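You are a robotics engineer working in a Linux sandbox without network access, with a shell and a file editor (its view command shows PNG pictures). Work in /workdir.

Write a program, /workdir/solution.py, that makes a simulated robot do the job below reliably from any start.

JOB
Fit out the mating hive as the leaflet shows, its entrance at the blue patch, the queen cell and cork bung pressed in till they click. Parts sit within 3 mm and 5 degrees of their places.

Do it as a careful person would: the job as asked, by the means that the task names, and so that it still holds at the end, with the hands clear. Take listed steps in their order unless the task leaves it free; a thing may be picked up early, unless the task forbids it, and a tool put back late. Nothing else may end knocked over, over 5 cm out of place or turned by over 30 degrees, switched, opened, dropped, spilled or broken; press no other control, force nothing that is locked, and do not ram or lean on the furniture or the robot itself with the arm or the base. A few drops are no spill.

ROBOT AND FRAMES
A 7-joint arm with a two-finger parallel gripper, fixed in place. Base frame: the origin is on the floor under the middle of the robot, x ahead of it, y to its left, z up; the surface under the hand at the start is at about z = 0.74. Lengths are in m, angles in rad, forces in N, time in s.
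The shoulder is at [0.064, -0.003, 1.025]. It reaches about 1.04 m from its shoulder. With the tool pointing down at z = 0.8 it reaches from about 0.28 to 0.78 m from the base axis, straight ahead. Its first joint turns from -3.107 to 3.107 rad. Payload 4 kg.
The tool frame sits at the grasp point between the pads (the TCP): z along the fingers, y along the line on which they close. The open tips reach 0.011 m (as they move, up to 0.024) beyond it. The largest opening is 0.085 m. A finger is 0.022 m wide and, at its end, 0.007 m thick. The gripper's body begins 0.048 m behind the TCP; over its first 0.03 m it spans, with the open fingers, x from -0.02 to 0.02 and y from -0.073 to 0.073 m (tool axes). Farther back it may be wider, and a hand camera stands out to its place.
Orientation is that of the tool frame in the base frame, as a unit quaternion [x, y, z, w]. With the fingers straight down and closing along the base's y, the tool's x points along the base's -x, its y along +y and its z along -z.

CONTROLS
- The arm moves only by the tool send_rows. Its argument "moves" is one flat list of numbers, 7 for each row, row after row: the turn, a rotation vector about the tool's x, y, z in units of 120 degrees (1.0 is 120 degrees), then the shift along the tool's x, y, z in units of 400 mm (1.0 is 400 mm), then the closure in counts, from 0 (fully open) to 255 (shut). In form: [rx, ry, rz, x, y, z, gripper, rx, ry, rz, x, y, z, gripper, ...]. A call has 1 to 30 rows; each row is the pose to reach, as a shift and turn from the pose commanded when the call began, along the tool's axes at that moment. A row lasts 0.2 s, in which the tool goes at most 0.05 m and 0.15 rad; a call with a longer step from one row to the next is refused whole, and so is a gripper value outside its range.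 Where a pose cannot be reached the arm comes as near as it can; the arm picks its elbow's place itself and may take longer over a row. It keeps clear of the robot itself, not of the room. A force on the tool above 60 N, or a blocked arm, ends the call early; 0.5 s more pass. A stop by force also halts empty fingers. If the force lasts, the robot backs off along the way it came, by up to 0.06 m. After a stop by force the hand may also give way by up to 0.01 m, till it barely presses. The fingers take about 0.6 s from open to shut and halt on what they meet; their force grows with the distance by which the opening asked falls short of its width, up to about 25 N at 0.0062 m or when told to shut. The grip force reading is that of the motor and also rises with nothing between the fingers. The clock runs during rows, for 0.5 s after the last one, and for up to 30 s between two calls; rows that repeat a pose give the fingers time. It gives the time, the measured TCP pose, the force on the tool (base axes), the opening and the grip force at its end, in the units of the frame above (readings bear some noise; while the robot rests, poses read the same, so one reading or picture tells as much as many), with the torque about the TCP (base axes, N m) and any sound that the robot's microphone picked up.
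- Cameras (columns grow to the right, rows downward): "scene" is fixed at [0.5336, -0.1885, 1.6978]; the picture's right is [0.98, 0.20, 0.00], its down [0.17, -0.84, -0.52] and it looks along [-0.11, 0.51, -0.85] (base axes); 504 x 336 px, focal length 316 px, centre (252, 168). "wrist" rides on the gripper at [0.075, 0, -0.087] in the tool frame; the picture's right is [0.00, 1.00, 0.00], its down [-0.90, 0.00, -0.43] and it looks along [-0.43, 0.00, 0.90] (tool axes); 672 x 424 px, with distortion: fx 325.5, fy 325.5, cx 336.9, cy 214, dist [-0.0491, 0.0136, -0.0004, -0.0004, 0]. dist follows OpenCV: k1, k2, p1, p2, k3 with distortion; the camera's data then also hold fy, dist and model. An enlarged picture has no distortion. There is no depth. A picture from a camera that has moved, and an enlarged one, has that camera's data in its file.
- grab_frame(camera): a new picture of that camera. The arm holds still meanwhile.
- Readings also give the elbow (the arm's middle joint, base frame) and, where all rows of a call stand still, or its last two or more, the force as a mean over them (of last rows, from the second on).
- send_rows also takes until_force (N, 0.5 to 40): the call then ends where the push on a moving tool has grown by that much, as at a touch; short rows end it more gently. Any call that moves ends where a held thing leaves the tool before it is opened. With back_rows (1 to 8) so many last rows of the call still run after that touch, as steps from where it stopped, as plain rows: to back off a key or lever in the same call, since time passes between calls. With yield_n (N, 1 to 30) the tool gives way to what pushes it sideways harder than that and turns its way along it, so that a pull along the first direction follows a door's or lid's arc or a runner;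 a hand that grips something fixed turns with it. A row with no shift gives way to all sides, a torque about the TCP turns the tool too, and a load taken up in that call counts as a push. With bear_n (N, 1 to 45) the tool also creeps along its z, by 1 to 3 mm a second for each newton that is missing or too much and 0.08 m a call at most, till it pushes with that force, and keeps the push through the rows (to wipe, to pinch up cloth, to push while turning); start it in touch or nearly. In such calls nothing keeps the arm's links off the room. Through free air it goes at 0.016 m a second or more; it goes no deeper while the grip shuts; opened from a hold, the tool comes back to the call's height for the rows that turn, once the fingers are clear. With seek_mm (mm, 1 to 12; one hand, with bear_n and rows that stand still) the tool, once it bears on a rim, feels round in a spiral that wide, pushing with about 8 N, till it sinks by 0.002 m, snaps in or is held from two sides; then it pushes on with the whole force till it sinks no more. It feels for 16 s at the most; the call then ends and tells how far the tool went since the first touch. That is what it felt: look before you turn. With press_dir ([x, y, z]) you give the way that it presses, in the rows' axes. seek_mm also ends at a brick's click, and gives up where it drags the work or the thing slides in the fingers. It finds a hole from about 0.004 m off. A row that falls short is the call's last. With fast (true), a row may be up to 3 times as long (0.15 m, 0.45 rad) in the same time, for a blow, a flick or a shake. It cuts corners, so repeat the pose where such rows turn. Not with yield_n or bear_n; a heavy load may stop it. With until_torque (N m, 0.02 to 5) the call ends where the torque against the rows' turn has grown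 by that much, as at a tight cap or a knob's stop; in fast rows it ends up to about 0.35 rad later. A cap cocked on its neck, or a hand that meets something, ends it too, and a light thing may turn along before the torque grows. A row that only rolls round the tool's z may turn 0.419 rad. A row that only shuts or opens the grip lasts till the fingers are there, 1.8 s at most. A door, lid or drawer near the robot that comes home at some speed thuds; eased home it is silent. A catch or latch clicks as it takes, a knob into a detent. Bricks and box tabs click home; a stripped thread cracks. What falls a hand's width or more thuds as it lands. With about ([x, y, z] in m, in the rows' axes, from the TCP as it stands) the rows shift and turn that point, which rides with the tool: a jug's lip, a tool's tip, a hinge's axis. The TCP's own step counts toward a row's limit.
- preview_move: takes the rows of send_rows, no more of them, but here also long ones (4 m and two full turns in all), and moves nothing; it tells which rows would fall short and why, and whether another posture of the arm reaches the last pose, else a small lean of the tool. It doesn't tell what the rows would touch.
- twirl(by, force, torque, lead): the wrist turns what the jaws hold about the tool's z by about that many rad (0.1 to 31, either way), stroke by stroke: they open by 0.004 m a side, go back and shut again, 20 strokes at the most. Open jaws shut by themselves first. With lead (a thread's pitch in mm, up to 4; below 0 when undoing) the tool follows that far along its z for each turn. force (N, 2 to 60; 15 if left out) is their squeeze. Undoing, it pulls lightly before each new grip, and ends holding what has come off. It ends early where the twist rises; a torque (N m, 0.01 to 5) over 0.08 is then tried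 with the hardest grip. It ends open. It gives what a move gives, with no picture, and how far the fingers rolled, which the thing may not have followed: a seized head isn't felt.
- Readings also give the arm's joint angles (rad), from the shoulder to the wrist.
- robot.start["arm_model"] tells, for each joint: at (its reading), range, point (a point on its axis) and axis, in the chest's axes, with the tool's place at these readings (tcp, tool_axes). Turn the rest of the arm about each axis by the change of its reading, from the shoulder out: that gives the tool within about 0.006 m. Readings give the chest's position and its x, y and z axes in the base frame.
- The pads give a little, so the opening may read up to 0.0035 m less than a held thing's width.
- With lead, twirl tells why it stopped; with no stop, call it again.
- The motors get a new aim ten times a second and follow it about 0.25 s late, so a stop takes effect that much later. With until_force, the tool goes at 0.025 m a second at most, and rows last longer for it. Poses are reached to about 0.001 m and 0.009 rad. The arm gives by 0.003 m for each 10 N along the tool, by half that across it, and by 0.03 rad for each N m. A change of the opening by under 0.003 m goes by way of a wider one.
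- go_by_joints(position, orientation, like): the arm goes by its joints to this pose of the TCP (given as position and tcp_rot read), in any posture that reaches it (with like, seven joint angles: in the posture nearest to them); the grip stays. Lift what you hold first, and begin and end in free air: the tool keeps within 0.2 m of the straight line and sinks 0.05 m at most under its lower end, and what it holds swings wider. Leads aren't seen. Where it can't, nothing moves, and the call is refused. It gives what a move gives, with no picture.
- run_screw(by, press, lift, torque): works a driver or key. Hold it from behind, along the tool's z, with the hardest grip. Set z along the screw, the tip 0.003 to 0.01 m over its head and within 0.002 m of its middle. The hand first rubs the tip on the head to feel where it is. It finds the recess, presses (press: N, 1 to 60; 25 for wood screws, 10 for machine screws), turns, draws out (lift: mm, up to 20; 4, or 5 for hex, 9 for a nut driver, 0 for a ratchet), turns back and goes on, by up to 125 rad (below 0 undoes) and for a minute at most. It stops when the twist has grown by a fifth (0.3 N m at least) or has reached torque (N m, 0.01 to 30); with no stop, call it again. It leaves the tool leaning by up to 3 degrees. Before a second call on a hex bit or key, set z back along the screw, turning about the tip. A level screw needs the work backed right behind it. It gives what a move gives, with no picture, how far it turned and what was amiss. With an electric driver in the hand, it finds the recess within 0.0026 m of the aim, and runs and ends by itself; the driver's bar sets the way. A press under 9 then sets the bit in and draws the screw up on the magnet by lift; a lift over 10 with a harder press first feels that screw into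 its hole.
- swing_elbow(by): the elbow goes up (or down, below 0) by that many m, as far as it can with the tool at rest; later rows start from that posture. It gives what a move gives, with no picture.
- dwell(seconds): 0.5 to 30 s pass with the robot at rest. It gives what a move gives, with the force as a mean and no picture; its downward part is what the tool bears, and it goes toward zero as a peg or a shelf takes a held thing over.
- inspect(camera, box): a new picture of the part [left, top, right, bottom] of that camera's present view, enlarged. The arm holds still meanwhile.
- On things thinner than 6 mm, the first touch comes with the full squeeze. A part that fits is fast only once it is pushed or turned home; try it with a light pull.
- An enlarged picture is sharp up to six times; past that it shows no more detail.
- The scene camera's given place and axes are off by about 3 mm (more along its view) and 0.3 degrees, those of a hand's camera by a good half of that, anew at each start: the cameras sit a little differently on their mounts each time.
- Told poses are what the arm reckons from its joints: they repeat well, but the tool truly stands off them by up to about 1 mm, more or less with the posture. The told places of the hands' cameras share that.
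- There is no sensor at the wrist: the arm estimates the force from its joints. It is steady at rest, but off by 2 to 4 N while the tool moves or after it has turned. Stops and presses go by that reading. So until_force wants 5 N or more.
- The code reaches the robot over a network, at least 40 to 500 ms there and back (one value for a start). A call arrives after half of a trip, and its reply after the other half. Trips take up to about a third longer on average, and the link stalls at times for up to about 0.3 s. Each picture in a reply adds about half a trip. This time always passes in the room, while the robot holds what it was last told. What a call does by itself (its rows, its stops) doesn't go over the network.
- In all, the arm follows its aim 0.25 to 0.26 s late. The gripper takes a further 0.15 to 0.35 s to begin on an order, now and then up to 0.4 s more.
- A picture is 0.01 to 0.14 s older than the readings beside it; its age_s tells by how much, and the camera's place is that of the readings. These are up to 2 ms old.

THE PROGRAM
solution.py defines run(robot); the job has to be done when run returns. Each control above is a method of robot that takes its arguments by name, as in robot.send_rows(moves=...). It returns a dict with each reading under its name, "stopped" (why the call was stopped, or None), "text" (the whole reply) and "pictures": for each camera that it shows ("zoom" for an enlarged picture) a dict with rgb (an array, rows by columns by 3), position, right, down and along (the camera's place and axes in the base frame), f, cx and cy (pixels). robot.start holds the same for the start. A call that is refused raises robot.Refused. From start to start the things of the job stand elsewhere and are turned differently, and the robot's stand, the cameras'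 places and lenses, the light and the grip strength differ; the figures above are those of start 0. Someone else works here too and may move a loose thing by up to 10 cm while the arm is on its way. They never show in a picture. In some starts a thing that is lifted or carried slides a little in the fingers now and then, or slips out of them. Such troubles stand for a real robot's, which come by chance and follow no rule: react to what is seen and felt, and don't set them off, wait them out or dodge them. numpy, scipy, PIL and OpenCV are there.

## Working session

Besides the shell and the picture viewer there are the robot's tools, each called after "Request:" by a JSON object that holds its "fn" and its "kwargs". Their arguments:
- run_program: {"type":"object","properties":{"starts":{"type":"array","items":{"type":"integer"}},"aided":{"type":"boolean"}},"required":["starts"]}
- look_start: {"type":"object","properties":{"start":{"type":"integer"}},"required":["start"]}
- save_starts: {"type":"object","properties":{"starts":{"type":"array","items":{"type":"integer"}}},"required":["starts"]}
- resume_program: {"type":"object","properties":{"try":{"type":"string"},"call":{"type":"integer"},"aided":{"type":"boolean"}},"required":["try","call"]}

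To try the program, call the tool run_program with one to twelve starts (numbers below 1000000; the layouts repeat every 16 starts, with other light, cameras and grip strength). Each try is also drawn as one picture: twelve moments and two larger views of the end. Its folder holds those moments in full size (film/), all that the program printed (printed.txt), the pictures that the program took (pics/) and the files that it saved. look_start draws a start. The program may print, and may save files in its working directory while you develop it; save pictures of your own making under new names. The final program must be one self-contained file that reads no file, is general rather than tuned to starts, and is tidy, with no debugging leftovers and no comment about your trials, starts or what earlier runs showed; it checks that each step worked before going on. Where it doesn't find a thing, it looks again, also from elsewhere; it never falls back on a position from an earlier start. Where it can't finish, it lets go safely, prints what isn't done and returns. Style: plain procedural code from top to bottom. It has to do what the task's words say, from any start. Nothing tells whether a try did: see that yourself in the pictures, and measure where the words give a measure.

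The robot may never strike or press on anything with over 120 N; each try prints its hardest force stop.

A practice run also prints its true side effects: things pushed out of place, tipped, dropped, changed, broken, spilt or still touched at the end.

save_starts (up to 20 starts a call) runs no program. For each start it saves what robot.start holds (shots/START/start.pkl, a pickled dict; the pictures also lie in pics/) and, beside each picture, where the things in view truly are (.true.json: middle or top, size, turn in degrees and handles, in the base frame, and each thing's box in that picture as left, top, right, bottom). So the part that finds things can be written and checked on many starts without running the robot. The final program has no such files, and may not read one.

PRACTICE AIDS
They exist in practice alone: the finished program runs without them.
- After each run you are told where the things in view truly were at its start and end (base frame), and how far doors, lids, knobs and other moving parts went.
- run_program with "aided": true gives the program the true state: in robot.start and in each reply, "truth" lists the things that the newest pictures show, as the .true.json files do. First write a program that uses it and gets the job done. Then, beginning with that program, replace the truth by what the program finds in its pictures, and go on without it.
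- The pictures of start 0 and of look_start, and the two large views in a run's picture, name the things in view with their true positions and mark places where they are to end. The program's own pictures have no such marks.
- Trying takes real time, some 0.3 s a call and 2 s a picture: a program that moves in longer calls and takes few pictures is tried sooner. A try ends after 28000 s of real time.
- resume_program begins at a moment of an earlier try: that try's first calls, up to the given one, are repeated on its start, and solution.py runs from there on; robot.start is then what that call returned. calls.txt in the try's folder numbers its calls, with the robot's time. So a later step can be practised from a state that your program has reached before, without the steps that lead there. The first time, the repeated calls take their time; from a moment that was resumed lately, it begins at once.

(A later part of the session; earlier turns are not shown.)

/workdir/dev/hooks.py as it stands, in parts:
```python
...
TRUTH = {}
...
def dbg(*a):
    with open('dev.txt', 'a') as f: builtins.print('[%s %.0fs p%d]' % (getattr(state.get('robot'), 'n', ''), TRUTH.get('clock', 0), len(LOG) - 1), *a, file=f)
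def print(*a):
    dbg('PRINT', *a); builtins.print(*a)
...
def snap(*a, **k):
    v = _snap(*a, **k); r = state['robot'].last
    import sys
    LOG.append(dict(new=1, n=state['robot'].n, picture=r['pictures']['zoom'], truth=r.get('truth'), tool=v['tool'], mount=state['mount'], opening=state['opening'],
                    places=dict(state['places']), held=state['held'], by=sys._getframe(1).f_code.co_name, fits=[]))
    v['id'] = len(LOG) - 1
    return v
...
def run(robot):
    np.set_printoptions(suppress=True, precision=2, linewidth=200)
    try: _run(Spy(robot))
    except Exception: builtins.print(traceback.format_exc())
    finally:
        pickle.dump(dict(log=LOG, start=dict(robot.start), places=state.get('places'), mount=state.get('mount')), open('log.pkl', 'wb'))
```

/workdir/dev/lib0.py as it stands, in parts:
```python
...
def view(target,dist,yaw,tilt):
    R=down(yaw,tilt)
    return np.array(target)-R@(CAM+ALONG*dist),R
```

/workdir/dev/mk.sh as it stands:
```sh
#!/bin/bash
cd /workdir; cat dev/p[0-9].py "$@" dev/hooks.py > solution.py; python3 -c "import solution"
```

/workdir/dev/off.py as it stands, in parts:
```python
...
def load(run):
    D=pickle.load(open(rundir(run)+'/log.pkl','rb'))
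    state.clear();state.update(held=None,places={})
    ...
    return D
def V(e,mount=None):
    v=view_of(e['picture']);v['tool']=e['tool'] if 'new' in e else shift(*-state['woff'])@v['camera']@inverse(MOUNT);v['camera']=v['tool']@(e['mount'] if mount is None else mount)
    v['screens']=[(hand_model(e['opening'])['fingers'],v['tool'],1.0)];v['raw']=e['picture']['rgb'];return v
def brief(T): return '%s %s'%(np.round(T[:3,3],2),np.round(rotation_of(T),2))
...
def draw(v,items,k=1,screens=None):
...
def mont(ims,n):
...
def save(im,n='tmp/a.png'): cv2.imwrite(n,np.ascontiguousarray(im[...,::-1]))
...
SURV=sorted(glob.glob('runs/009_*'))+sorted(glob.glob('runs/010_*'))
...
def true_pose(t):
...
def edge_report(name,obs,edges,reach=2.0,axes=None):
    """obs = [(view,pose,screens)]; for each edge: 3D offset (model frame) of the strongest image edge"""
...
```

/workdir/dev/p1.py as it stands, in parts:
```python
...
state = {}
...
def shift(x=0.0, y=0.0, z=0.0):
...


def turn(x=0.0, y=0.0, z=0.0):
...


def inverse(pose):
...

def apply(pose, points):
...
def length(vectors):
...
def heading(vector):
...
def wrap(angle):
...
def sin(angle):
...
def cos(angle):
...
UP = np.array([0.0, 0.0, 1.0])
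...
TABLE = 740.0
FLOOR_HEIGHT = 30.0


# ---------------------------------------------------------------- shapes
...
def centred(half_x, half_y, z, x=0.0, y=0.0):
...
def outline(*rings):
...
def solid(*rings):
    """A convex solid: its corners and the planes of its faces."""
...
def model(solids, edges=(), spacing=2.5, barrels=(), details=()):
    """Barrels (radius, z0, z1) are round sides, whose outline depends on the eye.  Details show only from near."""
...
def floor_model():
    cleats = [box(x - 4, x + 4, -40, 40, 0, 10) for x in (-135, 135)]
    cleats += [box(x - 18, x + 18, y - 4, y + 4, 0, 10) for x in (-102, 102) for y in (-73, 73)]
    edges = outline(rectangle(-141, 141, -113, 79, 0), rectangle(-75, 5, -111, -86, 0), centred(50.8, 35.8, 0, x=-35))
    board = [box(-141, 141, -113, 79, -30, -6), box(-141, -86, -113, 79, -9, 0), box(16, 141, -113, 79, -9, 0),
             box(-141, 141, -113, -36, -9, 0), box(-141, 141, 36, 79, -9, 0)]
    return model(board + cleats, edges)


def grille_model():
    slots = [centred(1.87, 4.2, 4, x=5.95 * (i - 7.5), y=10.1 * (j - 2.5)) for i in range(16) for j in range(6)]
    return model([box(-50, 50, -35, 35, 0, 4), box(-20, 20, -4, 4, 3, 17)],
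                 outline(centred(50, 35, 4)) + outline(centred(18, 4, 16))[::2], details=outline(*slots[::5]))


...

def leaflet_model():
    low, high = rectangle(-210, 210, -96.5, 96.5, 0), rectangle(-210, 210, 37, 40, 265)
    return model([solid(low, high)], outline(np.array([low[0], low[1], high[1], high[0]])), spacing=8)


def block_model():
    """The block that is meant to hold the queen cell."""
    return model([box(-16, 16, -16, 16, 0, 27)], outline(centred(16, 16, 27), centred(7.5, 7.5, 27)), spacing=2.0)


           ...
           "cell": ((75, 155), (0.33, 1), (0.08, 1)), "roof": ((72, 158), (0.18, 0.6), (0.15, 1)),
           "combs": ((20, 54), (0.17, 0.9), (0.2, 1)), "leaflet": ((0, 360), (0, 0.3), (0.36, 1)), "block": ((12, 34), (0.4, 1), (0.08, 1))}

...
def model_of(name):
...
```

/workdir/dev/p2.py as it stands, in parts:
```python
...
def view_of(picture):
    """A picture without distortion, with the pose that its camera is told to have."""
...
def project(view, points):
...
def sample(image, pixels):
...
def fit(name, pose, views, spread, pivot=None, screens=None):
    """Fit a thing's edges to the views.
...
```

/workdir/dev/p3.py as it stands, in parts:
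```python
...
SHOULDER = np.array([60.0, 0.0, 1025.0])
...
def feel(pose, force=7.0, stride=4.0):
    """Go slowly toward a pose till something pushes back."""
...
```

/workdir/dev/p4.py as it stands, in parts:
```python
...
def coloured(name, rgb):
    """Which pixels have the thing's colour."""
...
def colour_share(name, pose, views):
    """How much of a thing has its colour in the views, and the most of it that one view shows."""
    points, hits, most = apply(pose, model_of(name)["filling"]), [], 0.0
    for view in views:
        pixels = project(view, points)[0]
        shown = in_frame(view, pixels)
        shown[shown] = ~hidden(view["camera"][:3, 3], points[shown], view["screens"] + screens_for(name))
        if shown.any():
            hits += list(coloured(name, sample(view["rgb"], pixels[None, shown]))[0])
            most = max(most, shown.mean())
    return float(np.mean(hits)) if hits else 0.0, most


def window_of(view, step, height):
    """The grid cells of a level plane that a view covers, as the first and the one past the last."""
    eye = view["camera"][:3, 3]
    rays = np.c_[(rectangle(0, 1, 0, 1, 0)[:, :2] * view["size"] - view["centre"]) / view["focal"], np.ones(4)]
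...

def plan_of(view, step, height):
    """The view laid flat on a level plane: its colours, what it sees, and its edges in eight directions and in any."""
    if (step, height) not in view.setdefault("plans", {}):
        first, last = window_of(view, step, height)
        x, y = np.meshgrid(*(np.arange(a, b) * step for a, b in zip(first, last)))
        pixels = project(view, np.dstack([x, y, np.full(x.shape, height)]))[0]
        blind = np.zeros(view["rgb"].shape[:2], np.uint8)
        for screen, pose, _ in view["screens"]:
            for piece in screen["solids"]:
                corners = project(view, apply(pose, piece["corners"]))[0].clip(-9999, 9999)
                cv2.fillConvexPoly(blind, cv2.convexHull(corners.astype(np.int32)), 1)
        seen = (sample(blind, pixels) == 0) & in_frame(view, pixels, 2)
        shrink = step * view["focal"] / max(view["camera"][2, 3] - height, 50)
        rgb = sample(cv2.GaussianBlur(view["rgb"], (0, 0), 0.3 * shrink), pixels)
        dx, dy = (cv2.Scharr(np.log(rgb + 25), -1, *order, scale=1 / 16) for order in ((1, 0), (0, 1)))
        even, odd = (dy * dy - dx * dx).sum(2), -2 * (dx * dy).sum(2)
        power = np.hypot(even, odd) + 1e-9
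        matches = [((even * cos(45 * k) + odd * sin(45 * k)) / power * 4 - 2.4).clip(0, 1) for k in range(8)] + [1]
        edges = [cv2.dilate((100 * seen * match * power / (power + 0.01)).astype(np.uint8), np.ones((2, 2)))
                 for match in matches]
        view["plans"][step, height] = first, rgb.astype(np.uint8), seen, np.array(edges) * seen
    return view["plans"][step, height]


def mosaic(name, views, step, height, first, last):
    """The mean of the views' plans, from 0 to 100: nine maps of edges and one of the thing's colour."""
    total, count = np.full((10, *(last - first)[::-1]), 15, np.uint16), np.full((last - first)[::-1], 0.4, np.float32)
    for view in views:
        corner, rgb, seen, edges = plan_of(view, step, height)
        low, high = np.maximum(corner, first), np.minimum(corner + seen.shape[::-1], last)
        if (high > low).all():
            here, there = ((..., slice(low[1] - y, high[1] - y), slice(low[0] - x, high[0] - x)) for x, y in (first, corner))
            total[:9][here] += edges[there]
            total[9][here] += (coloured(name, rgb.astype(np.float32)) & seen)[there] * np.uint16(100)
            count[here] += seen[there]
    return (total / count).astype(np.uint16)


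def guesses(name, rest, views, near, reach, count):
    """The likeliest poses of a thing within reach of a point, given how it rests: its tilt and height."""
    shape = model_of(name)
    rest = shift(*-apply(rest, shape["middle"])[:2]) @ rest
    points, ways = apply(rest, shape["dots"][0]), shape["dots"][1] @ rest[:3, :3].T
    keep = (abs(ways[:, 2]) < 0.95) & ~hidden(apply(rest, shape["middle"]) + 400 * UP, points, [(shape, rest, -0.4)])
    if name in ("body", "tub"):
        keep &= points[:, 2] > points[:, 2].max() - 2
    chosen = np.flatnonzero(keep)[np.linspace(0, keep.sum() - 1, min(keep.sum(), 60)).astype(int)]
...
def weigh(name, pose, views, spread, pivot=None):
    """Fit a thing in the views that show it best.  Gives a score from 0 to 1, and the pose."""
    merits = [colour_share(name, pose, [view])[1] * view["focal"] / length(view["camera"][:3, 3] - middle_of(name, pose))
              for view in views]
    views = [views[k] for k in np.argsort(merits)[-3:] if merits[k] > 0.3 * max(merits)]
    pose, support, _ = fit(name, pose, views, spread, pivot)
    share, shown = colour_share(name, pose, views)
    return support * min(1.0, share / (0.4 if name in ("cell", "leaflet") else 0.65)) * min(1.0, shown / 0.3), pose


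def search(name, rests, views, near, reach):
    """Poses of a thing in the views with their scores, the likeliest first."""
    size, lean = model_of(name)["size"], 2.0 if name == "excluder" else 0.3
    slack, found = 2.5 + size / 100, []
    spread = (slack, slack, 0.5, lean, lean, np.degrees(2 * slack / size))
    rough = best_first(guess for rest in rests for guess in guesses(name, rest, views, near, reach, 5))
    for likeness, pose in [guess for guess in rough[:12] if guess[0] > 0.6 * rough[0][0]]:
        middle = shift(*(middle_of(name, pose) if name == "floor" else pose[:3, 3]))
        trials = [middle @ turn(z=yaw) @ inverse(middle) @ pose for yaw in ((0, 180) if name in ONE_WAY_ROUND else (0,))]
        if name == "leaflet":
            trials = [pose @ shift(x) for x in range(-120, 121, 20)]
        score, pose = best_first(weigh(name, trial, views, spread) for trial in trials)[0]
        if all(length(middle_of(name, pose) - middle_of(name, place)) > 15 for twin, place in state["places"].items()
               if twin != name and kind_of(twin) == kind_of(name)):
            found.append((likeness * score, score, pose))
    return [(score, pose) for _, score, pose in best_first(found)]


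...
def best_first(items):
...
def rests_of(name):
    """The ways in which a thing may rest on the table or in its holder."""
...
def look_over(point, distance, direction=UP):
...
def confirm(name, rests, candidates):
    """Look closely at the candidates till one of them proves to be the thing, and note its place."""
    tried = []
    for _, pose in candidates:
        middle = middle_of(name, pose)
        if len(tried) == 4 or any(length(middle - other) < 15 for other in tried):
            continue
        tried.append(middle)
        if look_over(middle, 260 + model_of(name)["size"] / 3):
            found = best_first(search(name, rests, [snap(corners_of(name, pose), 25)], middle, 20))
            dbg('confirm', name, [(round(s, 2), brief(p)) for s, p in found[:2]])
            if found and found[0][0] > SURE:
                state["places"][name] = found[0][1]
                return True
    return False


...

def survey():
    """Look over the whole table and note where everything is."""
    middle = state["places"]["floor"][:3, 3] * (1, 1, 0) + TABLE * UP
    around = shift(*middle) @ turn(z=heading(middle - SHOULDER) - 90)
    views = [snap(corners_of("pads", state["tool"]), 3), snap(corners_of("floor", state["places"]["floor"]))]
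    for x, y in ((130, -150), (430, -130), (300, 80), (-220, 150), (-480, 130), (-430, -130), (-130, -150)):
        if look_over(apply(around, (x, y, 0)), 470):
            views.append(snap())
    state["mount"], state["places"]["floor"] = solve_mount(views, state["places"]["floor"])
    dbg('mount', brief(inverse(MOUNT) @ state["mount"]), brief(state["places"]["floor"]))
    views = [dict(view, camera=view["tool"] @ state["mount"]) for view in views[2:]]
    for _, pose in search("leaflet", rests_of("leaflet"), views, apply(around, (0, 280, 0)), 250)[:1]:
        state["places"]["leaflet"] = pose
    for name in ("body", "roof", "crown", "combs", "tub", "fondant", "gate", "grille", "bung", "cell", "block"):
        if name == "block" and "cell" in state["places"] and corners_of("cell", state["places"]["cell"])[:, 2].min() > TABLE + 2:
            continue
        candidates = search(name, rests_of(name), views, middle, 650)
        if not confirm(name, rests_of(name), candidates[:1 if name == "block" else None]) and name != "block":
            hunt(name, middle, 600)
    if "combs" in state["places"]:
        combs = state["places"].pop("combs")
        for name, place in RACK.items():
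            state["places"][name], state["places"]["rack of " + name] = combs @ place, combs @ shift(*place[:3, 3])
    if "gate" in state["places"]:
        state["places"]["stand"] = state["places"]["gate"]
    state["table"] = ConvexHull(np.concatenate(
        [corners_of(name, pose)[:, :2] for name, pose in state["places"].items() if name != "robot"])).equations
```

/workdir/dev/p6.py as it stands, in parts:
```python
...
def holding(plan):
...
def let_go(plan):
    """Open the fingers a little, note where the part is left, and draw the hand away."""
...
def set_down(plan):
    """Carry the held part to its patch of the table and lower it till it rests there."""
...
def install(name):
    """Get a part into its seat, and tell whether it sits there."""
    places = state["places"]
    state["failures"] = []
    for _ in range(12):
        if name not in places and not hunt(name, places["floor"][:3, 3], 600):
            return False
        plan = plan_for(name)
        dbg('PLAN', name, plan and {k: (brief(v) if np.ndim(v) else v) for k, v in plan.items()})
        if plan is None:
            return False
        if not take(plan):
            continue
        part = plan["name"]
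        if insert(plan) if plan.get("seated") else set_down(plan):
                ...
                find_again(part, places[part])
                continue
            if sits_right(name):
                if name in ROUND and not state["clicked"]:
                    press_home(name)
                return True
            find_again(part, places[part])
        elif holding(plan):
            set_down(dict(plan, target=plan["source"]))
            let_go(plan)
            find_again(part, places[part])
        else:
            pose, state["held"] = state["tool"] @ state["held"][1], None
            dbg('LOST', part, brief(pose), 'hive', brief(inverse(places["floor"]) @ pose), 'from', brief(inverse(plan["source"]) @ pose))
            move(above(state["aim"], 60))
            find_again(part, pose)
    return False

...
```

View /workdir/tmp/a.png

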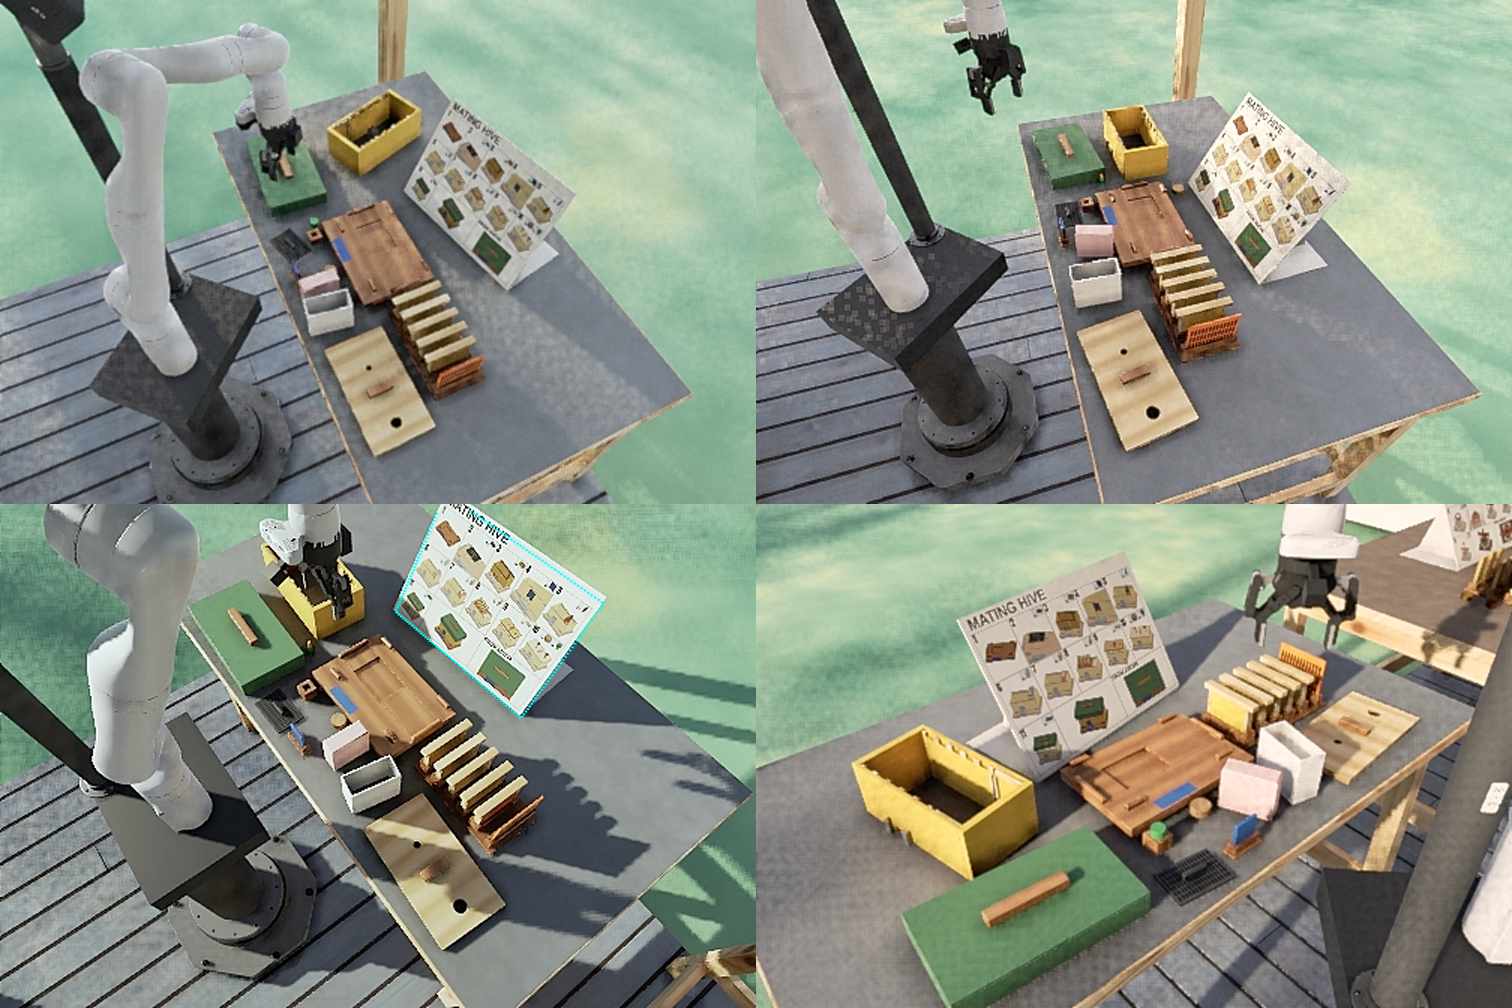

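```bash
cd /workdir && cat > tmp/t.py <<'E'
exec(open('/workdir/dev/off.py').read())
C=pickle.load(open('tmp/cal3.pkl','rb'));LAY=pickle.load(open('tmp/lay.pkl','rb'))
ims=[]
for k,r in enumerate(SURV):
    L=LAY[k];h=L['floor']
    print(k,'leaflet in hive',brief(inverse(h)@L['leaflet']),'robot in hive',apply(inverse(h),SHOULDER).round(),'facing',round(wrap(heading(L['leaflet'][:3,1])-heading(L['leaflet'][:3,3]-SHOULDER))), 'dist',round(length((L['leaflet'][:3,3]-SHOULDER)[:2])))
    D=load(r);v=view_of(D['start']['pictures']['scene']); v['raw']=D['start']['pictures']['scene']['rgb']
    ims.append(draw(v,[('leaflet',L['leaflet'])],k=.8,screens=[]))
save(mont(ims,4))
E
python3 tmp/t.py
```

```text
0 leaflet in hive [ 22.95 205.48 -29.5 ] [0.   0.   6.95] robot in hive [  72. -613.  255.] facing 4 dist 820
1 leaflet in hive [ 69.24 229.99 -29.5 ] [ 0.    0.   -7.05] robot in hive [  22. -613.  255.] facing -4 dist 844
2 leaflet in hive [ 18.47 275.47 -29.5 ] [  0.     0.   -15.97] robot in hive [  30. -445.  255.] facing -17 dist 720
3 leaflet in hive [ 62.26 274.62 -29.5 ] [0.   0.   2.08] robot in hive [  72. -612.  255.] facing 1 dist 887
4 leaflet in hive [ 53.92 215.96 -29.5 ] [ 0.    0.   -6.02] robot in hive [  22. -614.  255.] facing -4 dist 831
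5 leaflet in hive [-21.26 254.   -29.5 ] [ 0.    0.   -8.08] robot in hive [  30. -445.  255.] facing -12 dist 701
6 leaflet in hive [-22.22 232.54 -29.5 ] [0.   0.   1.92] robot in hive [ 122. -613.  255.] facing -8 dist 858
7 leaflet in hive [ 14.19 288.14 -29.5 ] [ 0.    0.   11.95] robot in hive [  72. -563.  255.] facing 8 dist 853
8 leaflet in hive [  2.   281.18 -29.5 ] [0.  0.  4.9] robot in hive [ -20. -495.  255.] facing 7 dist 776
9 leaflet in hive [ 93.62 202.46 -29.5 ] [ 0.    0.   -4.03] robot in hive [ -28. -613.  255.] facing 4 dist 824
10 leaflet in hive [-48.44 288.5  -29.5 ] [0.   0.   8.97] robot in hive [ -20. -495.  255.] facing 7 dist 784
11 leaflet in hive [ 12.03 282.37 -29.5 ] [ 0.    0.   -8.02] robot in hive [  73. -563.  255.] facing -12 dist 848
12 leaflet in hive [ 16.37 236.86 -29.5 ] [ 0.    0.   10.97] robot in hive [ 123. -563.  255.] facing 3 dist 807
13 leaflet in hive [ 72.3  278.56 -29.5 ] [ 0.    0.   -9.99] robot in hive [ -28. -614.  255.] facing -4 dist 898
14 leaflet in hive [ 73.28 282.04 -29.5 ] [ 0.    0.   13.03] robot in hive [  31. -495.  255.] facing 16 dist 778
15 leaflet in hive [129.94 264.52 -29.5 ] [  0.     0.   -20.11] robot in hive [  72. -563.  255.] facing -16 dist 829
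```

View /workdir/tmp/a.png

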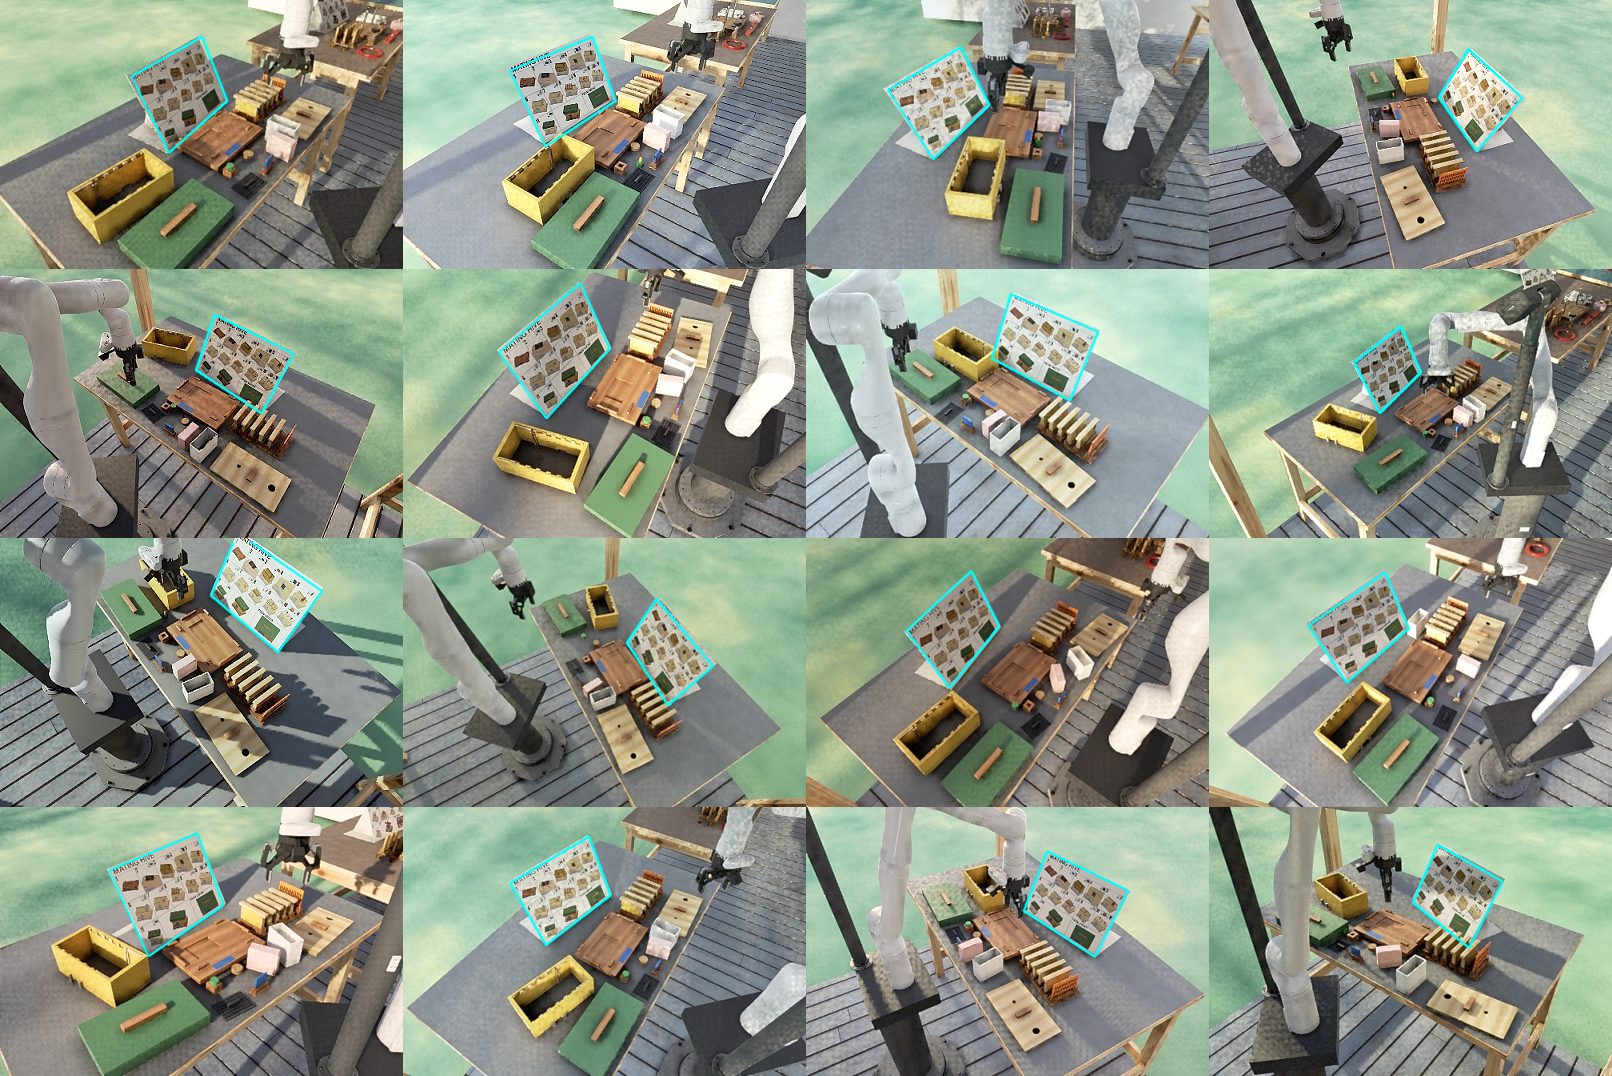

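```bash
cd /workdir && ls shots | tr '\n' ' '; cat > tmp/t.py <<'E'
exec(open('/workdir/dev/off.py').read())
C=pickle.load(open('tmp/cal3.pkl','rb'));LAY=pickle.load(open('tmp/lay.pkl','rb'))
for k,r in list(enumerate(SURV))+[(7,'runs/015_start39'),(0,'runs/014_start32'),(2,'runs/014_start34')]:
    D=load(r);v=view_of(D['start']['pictures']['scene'])
    if r in C: m,h=C[r];views=[V(e,m) for e in D['log'][5:]]
    else: m,h=D['mount'],D['places']['floor'];views=[V(e,m) for e in D['log'][4:11]]
    T=h@inverse(LAY[k]['floor'])@LAY[k]['leaflet'];t0=time.time()
    state['places']={'floor':h}
    tr=[h@shift(x,y,-30)@turn(z=yaw) for x in range(-120,201,80) for y in (190,260,330) for yaw in (-15,0,15)]
    G=best_first(weigh('leaflet',p,[v],(25,25,3,.3,.3,6)) for p in tr)
    d=[length(p[:3,3]-T[:3,3]) for s,p in G]
    p2,s2,_=fit('leaflet',G[0][1],views,(10,10,3,.3,.3,2))
    print(k,'%.2f'%G[0][0],brief(inverse(T)@G[0][1]),'wrong %.2f'%max([s for (s,p),e in zip(G,d) if e>35]+[0]),'|',brief(inverse(T)@p2),'%.2f'%s2,'%.1fs'%(time.time()-t0))
E
export OMP_NUM_THREADS=1 OPENBLAS_NUM_THREADS=1; python3 tmp/t.py
```

```text
0 1 10 11 12 13 14 15 2 3 4 5 6 7 8 9 0 0.54 [-10.83   0.86   6.7 ] [-0.67 -0.1   1.17] wrong 0.50 | [-6.4   0.59  5.07] [-0.59 -0.02 -0.04] 0.61 0.9s
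1 0.54 [7.7  9.54 4.83] [-0.19  0.   -0.27] wrong 0.46 | [0.42 0.43 2.3 ] [-0.76  0.11 -0.41] 0.75 0.8s
2 0.61 [-5.75  0.32  2.25] [-0.48 -0.33 -0.43] wrong 0.45 | [-0.78 -0.46  2.91] [-0.43 -0.37 -0.45] 0.64 0.8s
3 0.63 [7.18 1.59 0.71] [-0.45  0.31 -0.19] wrong 0.52 | [ 8.52 -0.34  2.09] [-0.56  0.52 -0.06] 0.71 0.8s
4 0.63 [ 5.83 -0.49  1.12] [-0.21  0.04 -0.54] wrong 0.48 | [6.61 1.31 5.36] [-0.08 -0.17 -0.38] 0.72 0.7s
5 0.60 [9.96 9.86 2.79] [-0.46 -0.56 -0.74] wrong 0.44 | [-0.5  -0.46  1.5 ] [-1.58  0.17  0.1 ] 0.69 0.8s
6 0.50 [ 18.17 -34.17   3.5 ] [-0.18  0.02 -3.03] wrong 0.50 | [ 14.54 -44.31   2.77] [-0.34 -0.2  -2.12] 0.34 0.8s
7 0.55 [-2.15 -4.19  4.25] [-0.58 -0.1   0.14] wrong 0.45 | [-0.56 -0.02  2.82] [-0.44  0.07 -0.33] 0.75 0.8s
8 0.73 [-9.64 12.27  4.21] [-0.18  0.62  0.84] wrong 0.45 | [-0.66  0.63  3.01] [-0.22  0.46  0.55] 0.79 0.8s
9 0.53 [-2.23  5.62  3.41] [-0.49  0.27 -0.85] wrong 0.41 | [-0.39  0.21  1.66] [-0.97  0.   -0.41] 0.71 0.8s
10 0.57 [ -7.3  -11.71   3.75] [-0.75  0.2   1.12] wrong 0.45 | [-0.07 -0.33  2.29] [-0.75  0.31  0.56] 0.77 0.8s
11 0.44 [5.82 4.52 8.4 ] [-0.58 -0.42  1.76] wrong 0.35 | [0.28 1.71 2.57] [-0.86  0.11  0.32] 0.77 0.8s
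12 0.59 [-1.79 -6.91  5.12] [-0.49 -0.88 -0.52] wrong 0.43 | [0.02 0.98 0.99] [-1.87 -0.3  -0.16] 0.77 0.9s
13 0.59 [ 7.78 13.41  0.53] [-0.23 -0.69 -0.97] wrong 0.47 | [12.12  0.95  3.98] [-0.24 -0.53  0.04] 0.71 0.8s
14 0.56 [ 6.1  -3.65  1.05] [-0.17 -0.11 -0.5 ] wrong 0.46 | [-0.59 -0.18  1.27] [-1.22 -0.52 -0.56] 0.69 0.8s
15 0.58 [-18.58  27.04  -2.99] [-0.17 -0.03 -1.03] wrong 0.55 | [-11.46  11.28  -0.79] [-0.17 -0.31  0.12] 0.31 0.8s
7 0.61 [ 2.34 -7.67  4.66] [-0.55  0.27 -0.51] wrong 0.44 | [-1.16 -0.3   1.39] [-0.74 -0.1  -0.4 ] 0.78 0.8s
0 0.61 [ -9.37 -11.36   2.13] [-0.39 -0.3   1.45] wrong 0.43 | [0.57 2.29 1.86] [-0.89 -0.14  0.31] 0.68 0.8s
2 0.62 [-2.34  0.43  3.5 ] [-0.46 -0.28 -0.64] wrong 0.45 | [1.96 0.54 1.98] [-1.28  0.24 -0.33] 0.79 0.8s
```

```bash
cd /workdir && cat > tmp/t.py <<'E'
exec(open('/workdir/dev/off.py').read())
C=pickle.load(open('tmp/cal3.pkl','rb'));LAY=pickle.load(open('tmp/lay.pkl','rb'))
obs=[];obs2=[]
for k,r in list(enumerate(SURV)):
    D=load(r);v=view_of(D['start']['pictures']['scene'])
    m,h=C[r];views=[V(e,m) for e in D['log'][:4]+D['log'][5:]]
    T=LAY[k]['leaflet']
    obs+=[(w,T,[]) for w in views];obs2.append((v,T,[]))
    if k==0: print([t for e in D['log'] for t in e['truth'] or [] if t['name']=='leaflet'][:1])
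P=lambda s,x:(x,-96.5+133.5*s,265*s)
E=[(P(0,-200),P(0,200))]+[(P(a,x),P(a+.2,x)) for x in (-210,210) for a in (0,.2,.4,.6,.8)]+[(P(1,-200),P(1,200))]
edge_report('leaflet',obs,E,6)
print();edge_report('leaflet',obs2,E,16)
E
export OMP_NUM_THREADS=1 OPENBLAS_NUM_THREADS=1; python3 tmp/t.py
```

```text
[{'name': 'leaflet', 'centre': [0.604, 0.614, 0.873], 'size': [0.42, 0.193, 0.265], 'yaw': -38.0, 'tilt': 0, 'foot_top_z': [0.74, 1.005]}]
[-200.   -96.5    0. ] [200.  -96.5   0. ] n 129 offset [-0.    0.56  3.26] res 0.85
[-210.   -96.5    0. ] [-210.   -69.8   53. ] n 84 offset [-0.99  0.26 -0.13] res 0.78
[-210.   -69.8   53. ] [-210.   -43.1  106. ] n 41 offset [-0.52  1.93 -0.97] res 0.57
[-210.   -43.1  106. ] [-210.   -16.4  159. ] n 27 offset [-0.09  2.97 -1.5 ] res 1.41
[-210.   -16.4  159. ] [-210.    10.3  212. ] n 18 offset [-0.43 -1.49  0.75] res 1.44
[-210.    10.3  212. ] [-210.   37.  265.] n 9 offset [-1.69  3.55 -1.79] res 0.68
[210.  -96.5   0. ] [210.  -69.8  53. ] n 66 offset [ 0.2  -0.86  0.43] res 0.59
[210.  -69.8  53. ] [210.  -43.1 106. ] n 31 offset [ 0.18  1.94 -0.98] res 0.63
[210.  -43.1 106. ] [210.  -16.4 159. ] n 15 offset [ 0.09  3.41 -1.72] res 0.42
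[210.  -16.4 159. ] [210.   10.3 212. ] n 11 offset [ 1.24  4.16 -2.1 ] res 0.97
[210.   10.3 212. ] [210.  37. 265.] n 2 offset [ 1.92  0.86 -0.44] res 1.47
[-200.   37.  265.] [200.  37. 265.] n 4 offset [-0.   -1.54 -1.28] res 2.16

[-200.   -96.5    0. ] [200.  -96.5   0. ] n 16 offset [0.   0.04 2.87] res 2.42
[-210.   -96.5    0. ] [-210.   -69.8   53. ] n 13 offset [-2.49 -0.3   0.15] res 4.78
[-210.   -69.8   53. ] [-210.   -43.1  106. ] n 13 offset [ 0.85 -2.22  1.12] res 1.79
[-210.   -43.1  106. ] [-210.   -16.4  159. ] n 16 offset [ 1.61  1.44 -0.73] res 3.78
[-210.   -16.4  159. ] [-210.    10.3  212. ] n 16 offset [ 0.99  5.43 -2.74] res 4.45
[-210.    10.3  212. ] [-210.   37.  265.] n 13 offset [ 0.86  7.87 -3.97] res 3.27
[210.  -96.5   0. ] [210.  -69.8  53. ] n 13 offset [ 3.85 -0.66  0.33] res 3.45
[210.  -69.8  53. ] [210.  -43.1 106. ] n 16 offset [ 1.82 -1.24  0.62] res 3.00
[210.  -43.1 106. ] [210.  -16.4 159. ] n 15 offset [-4.06  0.21 -0.1 ] res 6.96
[210.  -16.4 159. ] [210.   10.3 212. ] n 15 offset [-3.97  3.11 -1.57] res 6.44
[210.   10.3 212. ] [210.  37. 265.] n 15 offset [-3.47  6.   -3.02] res 4.85
[-200.   37.  265.] [200.  37. 265.] n 16 offset [-0.    8.34  4.93] res 2.76
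```

```bash
cd /workdir && python3 - <<'E'
import re
s=open('dev/p1.py').read()
a=s.index('def leaflet_model');b=s.index('def block_model')
s=s[:a]+'''def leaflet_model():
    return model([solid(centred(210, 96.5, 0), apply(SHEET, centred(210, 148.5, 0)))],
                 outline(apply(SHEET, centred(210, 148.5, 0))), spacing=8)


'''+s[b:]
s=s.replace('''FLOOR_HEIGHT = 30.0
''','''FLOOR_HEIGHT = 30.0
SHEET = shift(0, -26.8, 134) @ turn(x=62)  # the printed face in the leaflet's frame
''')
open('dev/p1.py','w').write(s)
E
cat > tmp/t.py <<'E'
exec(open('/workdir/dev/off.py').read())
C=pickle.load(open('tmp/cal3.pkl','rb'));LAY=pickle.load(open('tmp/lay.pkl','rb'))
def spot_leaflet(view):
    rims = [apply(SHEET, np.concatenate([np.linspace(a, b, 12)[1:-1] for a, b in outline(centred(210 + grow, 148.5 + grow, 0))]))
            for grow in (-9, 12)]
    offsets = np.array([(x, y, -FLOOR_HEIGHT) for x in range(-250, 301, 7) for y in range(130, 451, 7)], float)
    found = []
    for yaw in range(-45, 46, 3):
        inner, outer = (np.log(20 + sample(view["rgb"], project(view, apply(state["places"]["floor"], apply(turn(z=yaw), rim) + offsets[:, None]))[0])) for rim in rims)
        paper = np.median(inner, axis=1, keepdims=True)
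        scores = (length(outer - paper).clip(0, 0.4) - length(inner - paper).clip(0, 0.4)).mean(1) / 0.4
        found += [(scores[k], state["places"]["floor"] @ shift(*offsets[k]) @ turn(z=yaw)) for k in np.argsort(scores)[-60:]]
    return best_first(found)
for k,r in list(enumerate(SURV))+[(7,'runs/015_start39'),(0,'runs/014_start32'),(2,'runs/014_start34')]+[(k,None) for k in range(16)]:
    if r is None:
        v=view_of(pickle.load(open('shots/%d/start.pkl'%k,'rb'))['pictures']['scene']);views=[]
        import json;J=json.load(open(glob.glob('shots/%d/pics/*scene*.true.json'%k)[0]));J=J if isinstance(J,list) else J['things']
        T=true_pose([t for t in J if t['name']=='leaflet'][0]);h=T@inverse(LAY[k]['leaflet'])@LAY[k]['floor']
    else:
        D=load(r);v=view_of(D['start']['pictures']['scene'])
        if r in C: m,h=C[r];views=[V(e,m) for e in D['log'][5:]]
        else: m,h=D['mount'],D['places']['floor'];views=[V(e,m) for e in D['log'][4:11]]
        T=h@inverse(LAY[k]['floor'])@LAY[k]['leaflet']
    t0=time.time()
    state['places']={'floor':h}
    G=spot_leaflet(v)
    d=[length(p[:3,3]-T[:3,3]) for s,p in G]
    p2,s2,_=fit('leaflet',G[0][1],views,(10,10,.5,.1,.1,2))
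    print(k,'%.2f'%G[0][0],brief(inverse(T)@G[0][1]),'wrong %.2f'%max([s for (s,p),e in zip(G,d) if e>45]+[0]),'|',brief(inverse(T)@p2) if views else '','%.2f'%s2,'%.1fs'%(time.time()-t0))
E
export OMP_NUM_THREADS=1 OPENBLAS_NUM_THREADS=1; python3 tmp/t.py
```

```text
0 0.59 [ 1.92 15.4  -0.5 ] [ 0.    0.   -0.95] wrong 0.43 | [0.91 1.41 0.29] [-0.06 -0.04 -0.01] 0.64 1.3s
1 0.44 [ 8.21 13.11 -0.5 ] [ 0.    0.   -1.95] wrong 0.34 | [0.64 0.55 0.09] [-0.09  0.02 -0.43] 0.75 0.9s
2 0.57 [-4.72  7.52 -0.5 ] [ 0.    0.   -2.03] wrong 0.38 | [ 0.23 -0.1  -0.21] [-0.08  0.06 -0.25] 0.70 1.0s
3 0.34 [-3.91  9.53 -0.5 ] [0.   0.   0.92] wrong 0.27 | [ 1.32 -0.05 -0.65] [-0.05 -0.05 -0.22] 0.76 1.0s
4 0.33 [ 13.43 -21.67  -0.5 ] [0.   0.   0.02] wrong 0.30 | [6.81 1.9  0.74] [-0.09 -0.01 -0.36] 0.68 1.0s
5 0.46 [ 1.96  2.29 -0.5 ] [ 0.    0.   -0.92] wrong 0.31 | [-0.3  -0.22  0.27] [-0.17  0.06  0.07] 0.66 1.0s
6 0.34 [-3.46  9.58 -0.5 ] [0.   0.   4.08] wrong 0.27 | [-0.24  1.26 -0.16] [-0.1  -0.02 -0.15] 0.65 1.0s
7 0.43 [ 2.36  2.42 -0.5 ] [0.   0.   0.05] wrong 0.33 | [-0.14  0.25 -0.17] [-0.05 -0.01 -0.36] 0.76 1.0s
8 0.69 [-7.33 -3.57 -0.5 ] [0.  0.  1.1] wrong 0.42 | [-0.74  0.83 -0.14] [-0.08  0.01  0.43] 0.78 0.9s
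9 0.39 [-9.4  24.94 -0.5 ] [0.   0.   1.03] wrong 0.29 | [-8.92  6.76  0.06] [-0.01  0.01 -0.32] 0.27 1.0s
10 0.52 [ -7.29 -10.5   -0.5 ] [0.   0.   0.03] wrong 0.35 | [ 0.41 -0.11 -0.11] [-0.08  0.02  0.44] 0.78 1.0s
11 0.38 [10.64  3.14 -0.5 ] [ 0.    0.   -0.98] wrong 0.28 | [0.44 2.   0.24] [-0.06  0.03  0.25] 0.74 1.0s
12 0.50 [ 6.16 -3.09 -0.5 ] [ 0.    0.   -1.97] wrong 0.31 | [-0.48  1.32  0.01] [-0.04 -0.14 -0.03] 0.71 0.9s
13 0.61 [ 5.66  6.52 -0.5 ] [0.   0.   0.99] wrong 0.34 | [ 0.48  1.55 -0.15] [-0.04 -0.02  0.22] 0.77 0.9s
14 0.47 [ 4.44 -6.2  -0.5 ] [ 0.    0.   -1.03] wrong 0.38 | [-0.35 -0.18  0.28] [-0.06  0.   -0.33] 0.74 1.0s
15 0.36 [-1.29 -2.09 -0.5 ] [0.   0.   2.11] wrong 0.29 | [-0.4   0.33  0.6 ] [-0.12  0.06  0.17] 0.77 1.1s
7 0.49 [  6.31 -12.73  -0.5 ] [ 0.   -0.    3.05] wrong 0.36 | [-8.72 -0.27 -0.18] [ 0.02  0.05 -0.34] 0.72 0.9s
0 0.49 [ 0.23  1.51 -0.5 ] [-0.   -0.   -0.95] wrong 0.39 | [0.49 2.38 0.06] [-0.1  -0.03  0.34] 0.69 1.0s
2 0.61 [ 2.01  9.44 -0.5 ] [-0.   -0.   -2.03] wrong 0.40 | [2.2  0.8  0.34] [-0.14  0.08 -0.41] 0.77 1.0sTraceback (most recent call last):
  File "/workdir/tmp/t.py", line 18, in <module>
    T=true_pose([t for t in J if t['name']=='leaflet'][0]);h=T@inverse(LAY[k]['leaflet'])@LAY[k]['floor']
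                ~~~~~~~~~~~~~~~~~~~~~~~~~~~~~~~~~~~~~~^^^
IndexError: list index out of range
```

```bash
cd /workdir && python3 - <<'E'
s=open('dev/p4.py').read()
a=s.index('def plan_of');b=s.index('def mosaic')
s=s[:a]+'''def plan_of(view, step, height, first, last):
    """The view laid flat on a level grid: its colours, what it sees, and its edges in eight directions and in any."""
    to_camera = inverse(view["camera"]) @ shift(*(first * step), height) @ np.diag([step, step, 1, 1])
    lens = np.array([[view["focal"], 0, view["centre"][0]], [0, view["focal"], view["centre"][1]], [0, 0, 1]])

    def flat(image):
        return cv2.warpPerspective(image, lens @ to_camera[:3, [0, 1, 3]], (last - first).tolist(),
                                   flags=cv2.INTER_LINEAR | cv2.WARP_INVERSE_MAP, borderMode=cv2.BORDER_REPLICATE)

    blind = np.pad(np.zeros(view["size"][::-1] - 6, np.uint8), 3, constant_values=1)
    for screen, pose, _ in view["screens"]:
        for piece in screen["solids"]:
            corners = project(view, apply(pose, piece["corners"]))[0].clip(-9999, 9999)
            cv2.fillConvexPoly(blind, cv2.convexHull(corners.astype(np.int32)), 1)
    seen = flat(blind) == 0
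    shrink = step * view["focal"] / max(view["camera"][2, 3] - height, 50)
    rgb = flat(cv2.GaussianBlur(view["rgb"], (0, 0), 0.3 * shrink))
    dx, dy = (cv2.Scharr(np.log(rgb + 25), -1, *order, scale=1 / 16) for order in ((1, 0), (0, 1)))
    even, odd = (dy * dy - dx * dx).sum(2), -2 * (dx * dy).sum(2)
    power = np.hypot(even, odd) + 1e-9
    strength = 100 * power / (power + 0.01) * seen
    matches = [((even * float(cos(45 * k)) + odd * float(sin(45 * k))) / power * 4 - 2.4).clip(0, 1) for k in range(8)] + [1]
    return rgb, seen, np.array([cv2.dilate((strength * match).astype(np.uint8), np.ones((2, 2))) for match in matches]) * seen


'''+s[b:]
a=s.index('    for view in views:\n        corner, rgb');b=s.index('def guesses')
s=s[:a]+'''    for view in views:
        low, high = window_of(view, step, height)
        low, high = np.maximum(low, first), np.minimum(high, last)
        if (high > low).all():
            rgb, seen, edges = plan_of(view, step, height, low, high)
            here = (..., *(slice(a, b) for a, b in zip((low - first)[::-1], (high - first)[::-1])))
            total[:9][here] += edges
            total[9][here] += (coloured(name, rgb) & seen) * np.uint16(100)
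            count[here] += seen
    return np.array([(layer / count).astype(np.uint8) for layer in total])


'''+s[b:]
s=s.replace('''        if name == "leaflet":
            trials = [pose @ shift(x) for x in range(-120, 121, 20)]
''','')
s=s.replace('''        if look_over(middle, 260 + model_of(name)["size"] / 3):''','''        side = pose[:3, 1] * np.sign(pose[:3, 1] @ (SHOULDER - middle)) if name == "gate" else 0
        if look_over(middle, 260 + model_of(name)["size"] / 3, UP + 0.45 * side):''')
s=s.replace('''    for _, pose in search("leaflet", rests_of("leaflet"), views, apply(around, (0, 280, 0)), 250)[:1]:
        state["places"]["leaflet"] = pose
''','''    find_leaflet(views)
''')
s=s.replace('''def survey():''','''def find_leaflet(views=()):
    """Find the leaflet behind the hive by its blank margin in the scene picture; views from the hand refine that."""
    view, places = view_of(state["robot"].grab_frame(camera="scene")["pictures"]["scene"]), state["places"]
    rims = [apply(SHEET, np.concatenate([np.linspace(a, b, 12)[1:-1] for a, b in outline(centred(210 + more, 148.5 + more, 0))]))
            for more in (-9, 12)]
    spots = np.array([(x, y, -FLOOR_HEIGHT) for x in range(-250, 301, 7) for y in range(150, 451, 7)])
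    found = []
    for yaw in range(-45, 46, 3):
        inner, outer = (np.log(20 + sample(view["rgb"], project(view, apply(places["floor"], points))[0]))
                        for points in (apply(turn(z=yaw), rim) + spots[:, None] for rim in rims))
        paper = np.median(inner, axis=1, keepdims=True)
        scores = (length(outer - paper).clip(0, 0.4) - length(inner - paper).clip(0, 0.4)).mean(1) / 0.4
        poses = places["floor"] @ shift(*spots[0]) @ turn(z=yaw)
        if "leaflet" in places:
            scores += 0.1 * (length(apply(places["floor"], spots) - places["leaflet"][:3, 3]) < 30)
        found += [(scores[k], places["floor"] @ shift(*spots[k]) @ turn(z=yaw)) for k in np.argsort(scores)[-8:]]
    found = best_first(found)[:8]
    dbg('leaflet', round(float(found[0][0]), 2), brief(inverse(places["floor"]) @ found[0][1]))
    if "leaflet" not in places or length(found[0][1][:3, 3] - places["leaflet"][:3, 3]) >= 30:
        places["leaflet"] = max((fit("leaflet", pose, [view, *views], (10, 10, 0.5, 0.1, 0.1, 2)) for _, pose in found),
                                key=lambda result: result[1])[0]
        dbg('LEAFLET', brief(inverse(places["floor"]) @ places["leaflet"]))


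def survey():''').replace('''        poses = places["floor"] @ shift(*spots[0]) @ turn(z=yaw)
''','')
s=s.replace('''(0.4 if name in ("cell", "leaflet") else 0.65)''','''(0.4 if name == "cell" else 0.65)''')
open('dev/p4.py','w').write(s)
s=open('dev/p1.py').read()
s=s.replace('centred(50.8, 35.8, 0, x=-35)','centred(51.1, 36.1, 0, x=-35)').replace('centred(1.87, 4.2, 4, x=5.95 * (i - 7.5)','centred(1.87, 4.2, 4.4, x=5.92 * (i - 7.5)')
s=s.replace(''' "leaflet": ((0, 360), (0, 0.3), (0.36, 1)),''','')
open('dev/p1.py','w').write(s)
s=open('dev/p6.py').read()
s=s.replace('''    state["failures"] = []
    for _ in range(12):
''','''    state["failures"] = []
    find_leaflet()
    for _ in range(12):
''')
s=s.replace('''            set_down(dict(plan, target=plan["source"]))
            let_go(plan)''','''            if not set_down(dict(plan, target=plan["source"])) and holding(plan):
                feel(shift(z=-200) @ state["aim"])
            let_go(plan)''')
open('dev/p6.py','w').write(s)
s=open('dev/hooks.py').read()
s=s.replace("picture=r['pictures']['zoom'],","picture=dict(r['pictures']['zoom'], rgb=None, jpg=cv2.imencode('.jpg', r['pictures']['zoom']['rgb'], [cv2.IMWRITE_JPEG_QUALITY, 98, cv2.IMWRITE_JPEG_SAMPLING_FACTOR, cv2.IMWRITE_JPEG_SAMPLING_FACTOR_444])[1]), clock=TRUTH.get('clock'),")
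s=s.replace("    finally:\n","    finally:\n        import resource; u = resource.getrusage(0); dbg('USAGE', u.ru_maxrss // 1024, 'MB', round(u.ru_utime), 's cpu')\n")
open('dev/hooks.py','w').write(s)
s=open('dev/off.py').read()
s=s.replace("def V(e,mount=None):\n","def V(e,mount=None):\n    if e['picture']['rgb'] is None: e['picture']['rgb']=cv2.imdecode(e['picture']['jpg'],1)\n")
open('dev/off.py','w').write(s)
E
export OMP_NUM_THREADS=1 OPENBLAS_NUM_THREADS=1; df -h /workdir | tail -1; du -sh runs; (/usr/bin/time -v python3 tmp/srch.py 0,1,2,3,4,5,6,7 'floor body roof crown tub fondant combs gate grille bung cell block' 2>&1 | grep -E "^ ?[0-9]|Maxim|rror|File" &  python3 tmp/srch.py 8,9,10,11,12,13,14,15 'floor body roof crown tub fondant combs gate grille bung cell block'; wait)
```

```text
/dev/vda        252G  2.6G   79G   4% /
1.2G	runs
 8 flo 61/41  bod 64/ 0  roo 78/58  cro 85/51  tub 66/45  fon 68/35  com 78/66  gat 45/28  gri 53/47  bun 65/36  cel  0/29! blo 81/15  15s
 9 flo 75/52  bod 56/ 0  roo 80/65  cro 78/56  tub 58/38  fon 69/49  com 66/56  gat 50/35  gri 43/43! bun 70/ 0  cel 63/20  blo 83/53  15s
10 flo 78/56  bod 66/51  roo 72/57  cro 88/54  tub 68/29  fon 74/26  com 86/70  gat 52/35  gri 39/36  bun 70/ 0  cel 72/26  blo 91/31  19s
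11 flo 84/50  bod 64/51  roo 81/60  cro 78/52  tub 76/51  fon 80/50  com 78/65  gat 42/33  gri 48/42  bun 68/ 0  cel 51/30  blo  0/23! 16s
12 flo 65/49  bod 53/ 0  roo 75/66  cro 72/54  tub 51/38  fon 57/36  com 65/60  gat 51/21  gri 41/41  bun 64/29  cel 43/26  blo  0/29! 16s
13 flo 84/50  bod 62/52  roo 78/58  cro 84/54  tub 70/41  fon 81/48  com 89/73  gat 52/40  gri 50/49  bun 62/19  cel 54/30  blo  0/32! 16s
14 flo 81/54  bod 65/42  roo 79/58  cro 86/59  tub 67/47  fon 75/34  com 79/67  gat 46/32  gri 51/41  bun 74/ 0  cel 54/26  blo  0/33! 15s
15 flo 81/47  bod 64/52  roo 71/50  cro 81/55  tub 61/45  fon 80/45  com 72/61  gat 42/33  gri 42/43! bun 65/20  cel 60/32  blo 90/13  16s
```

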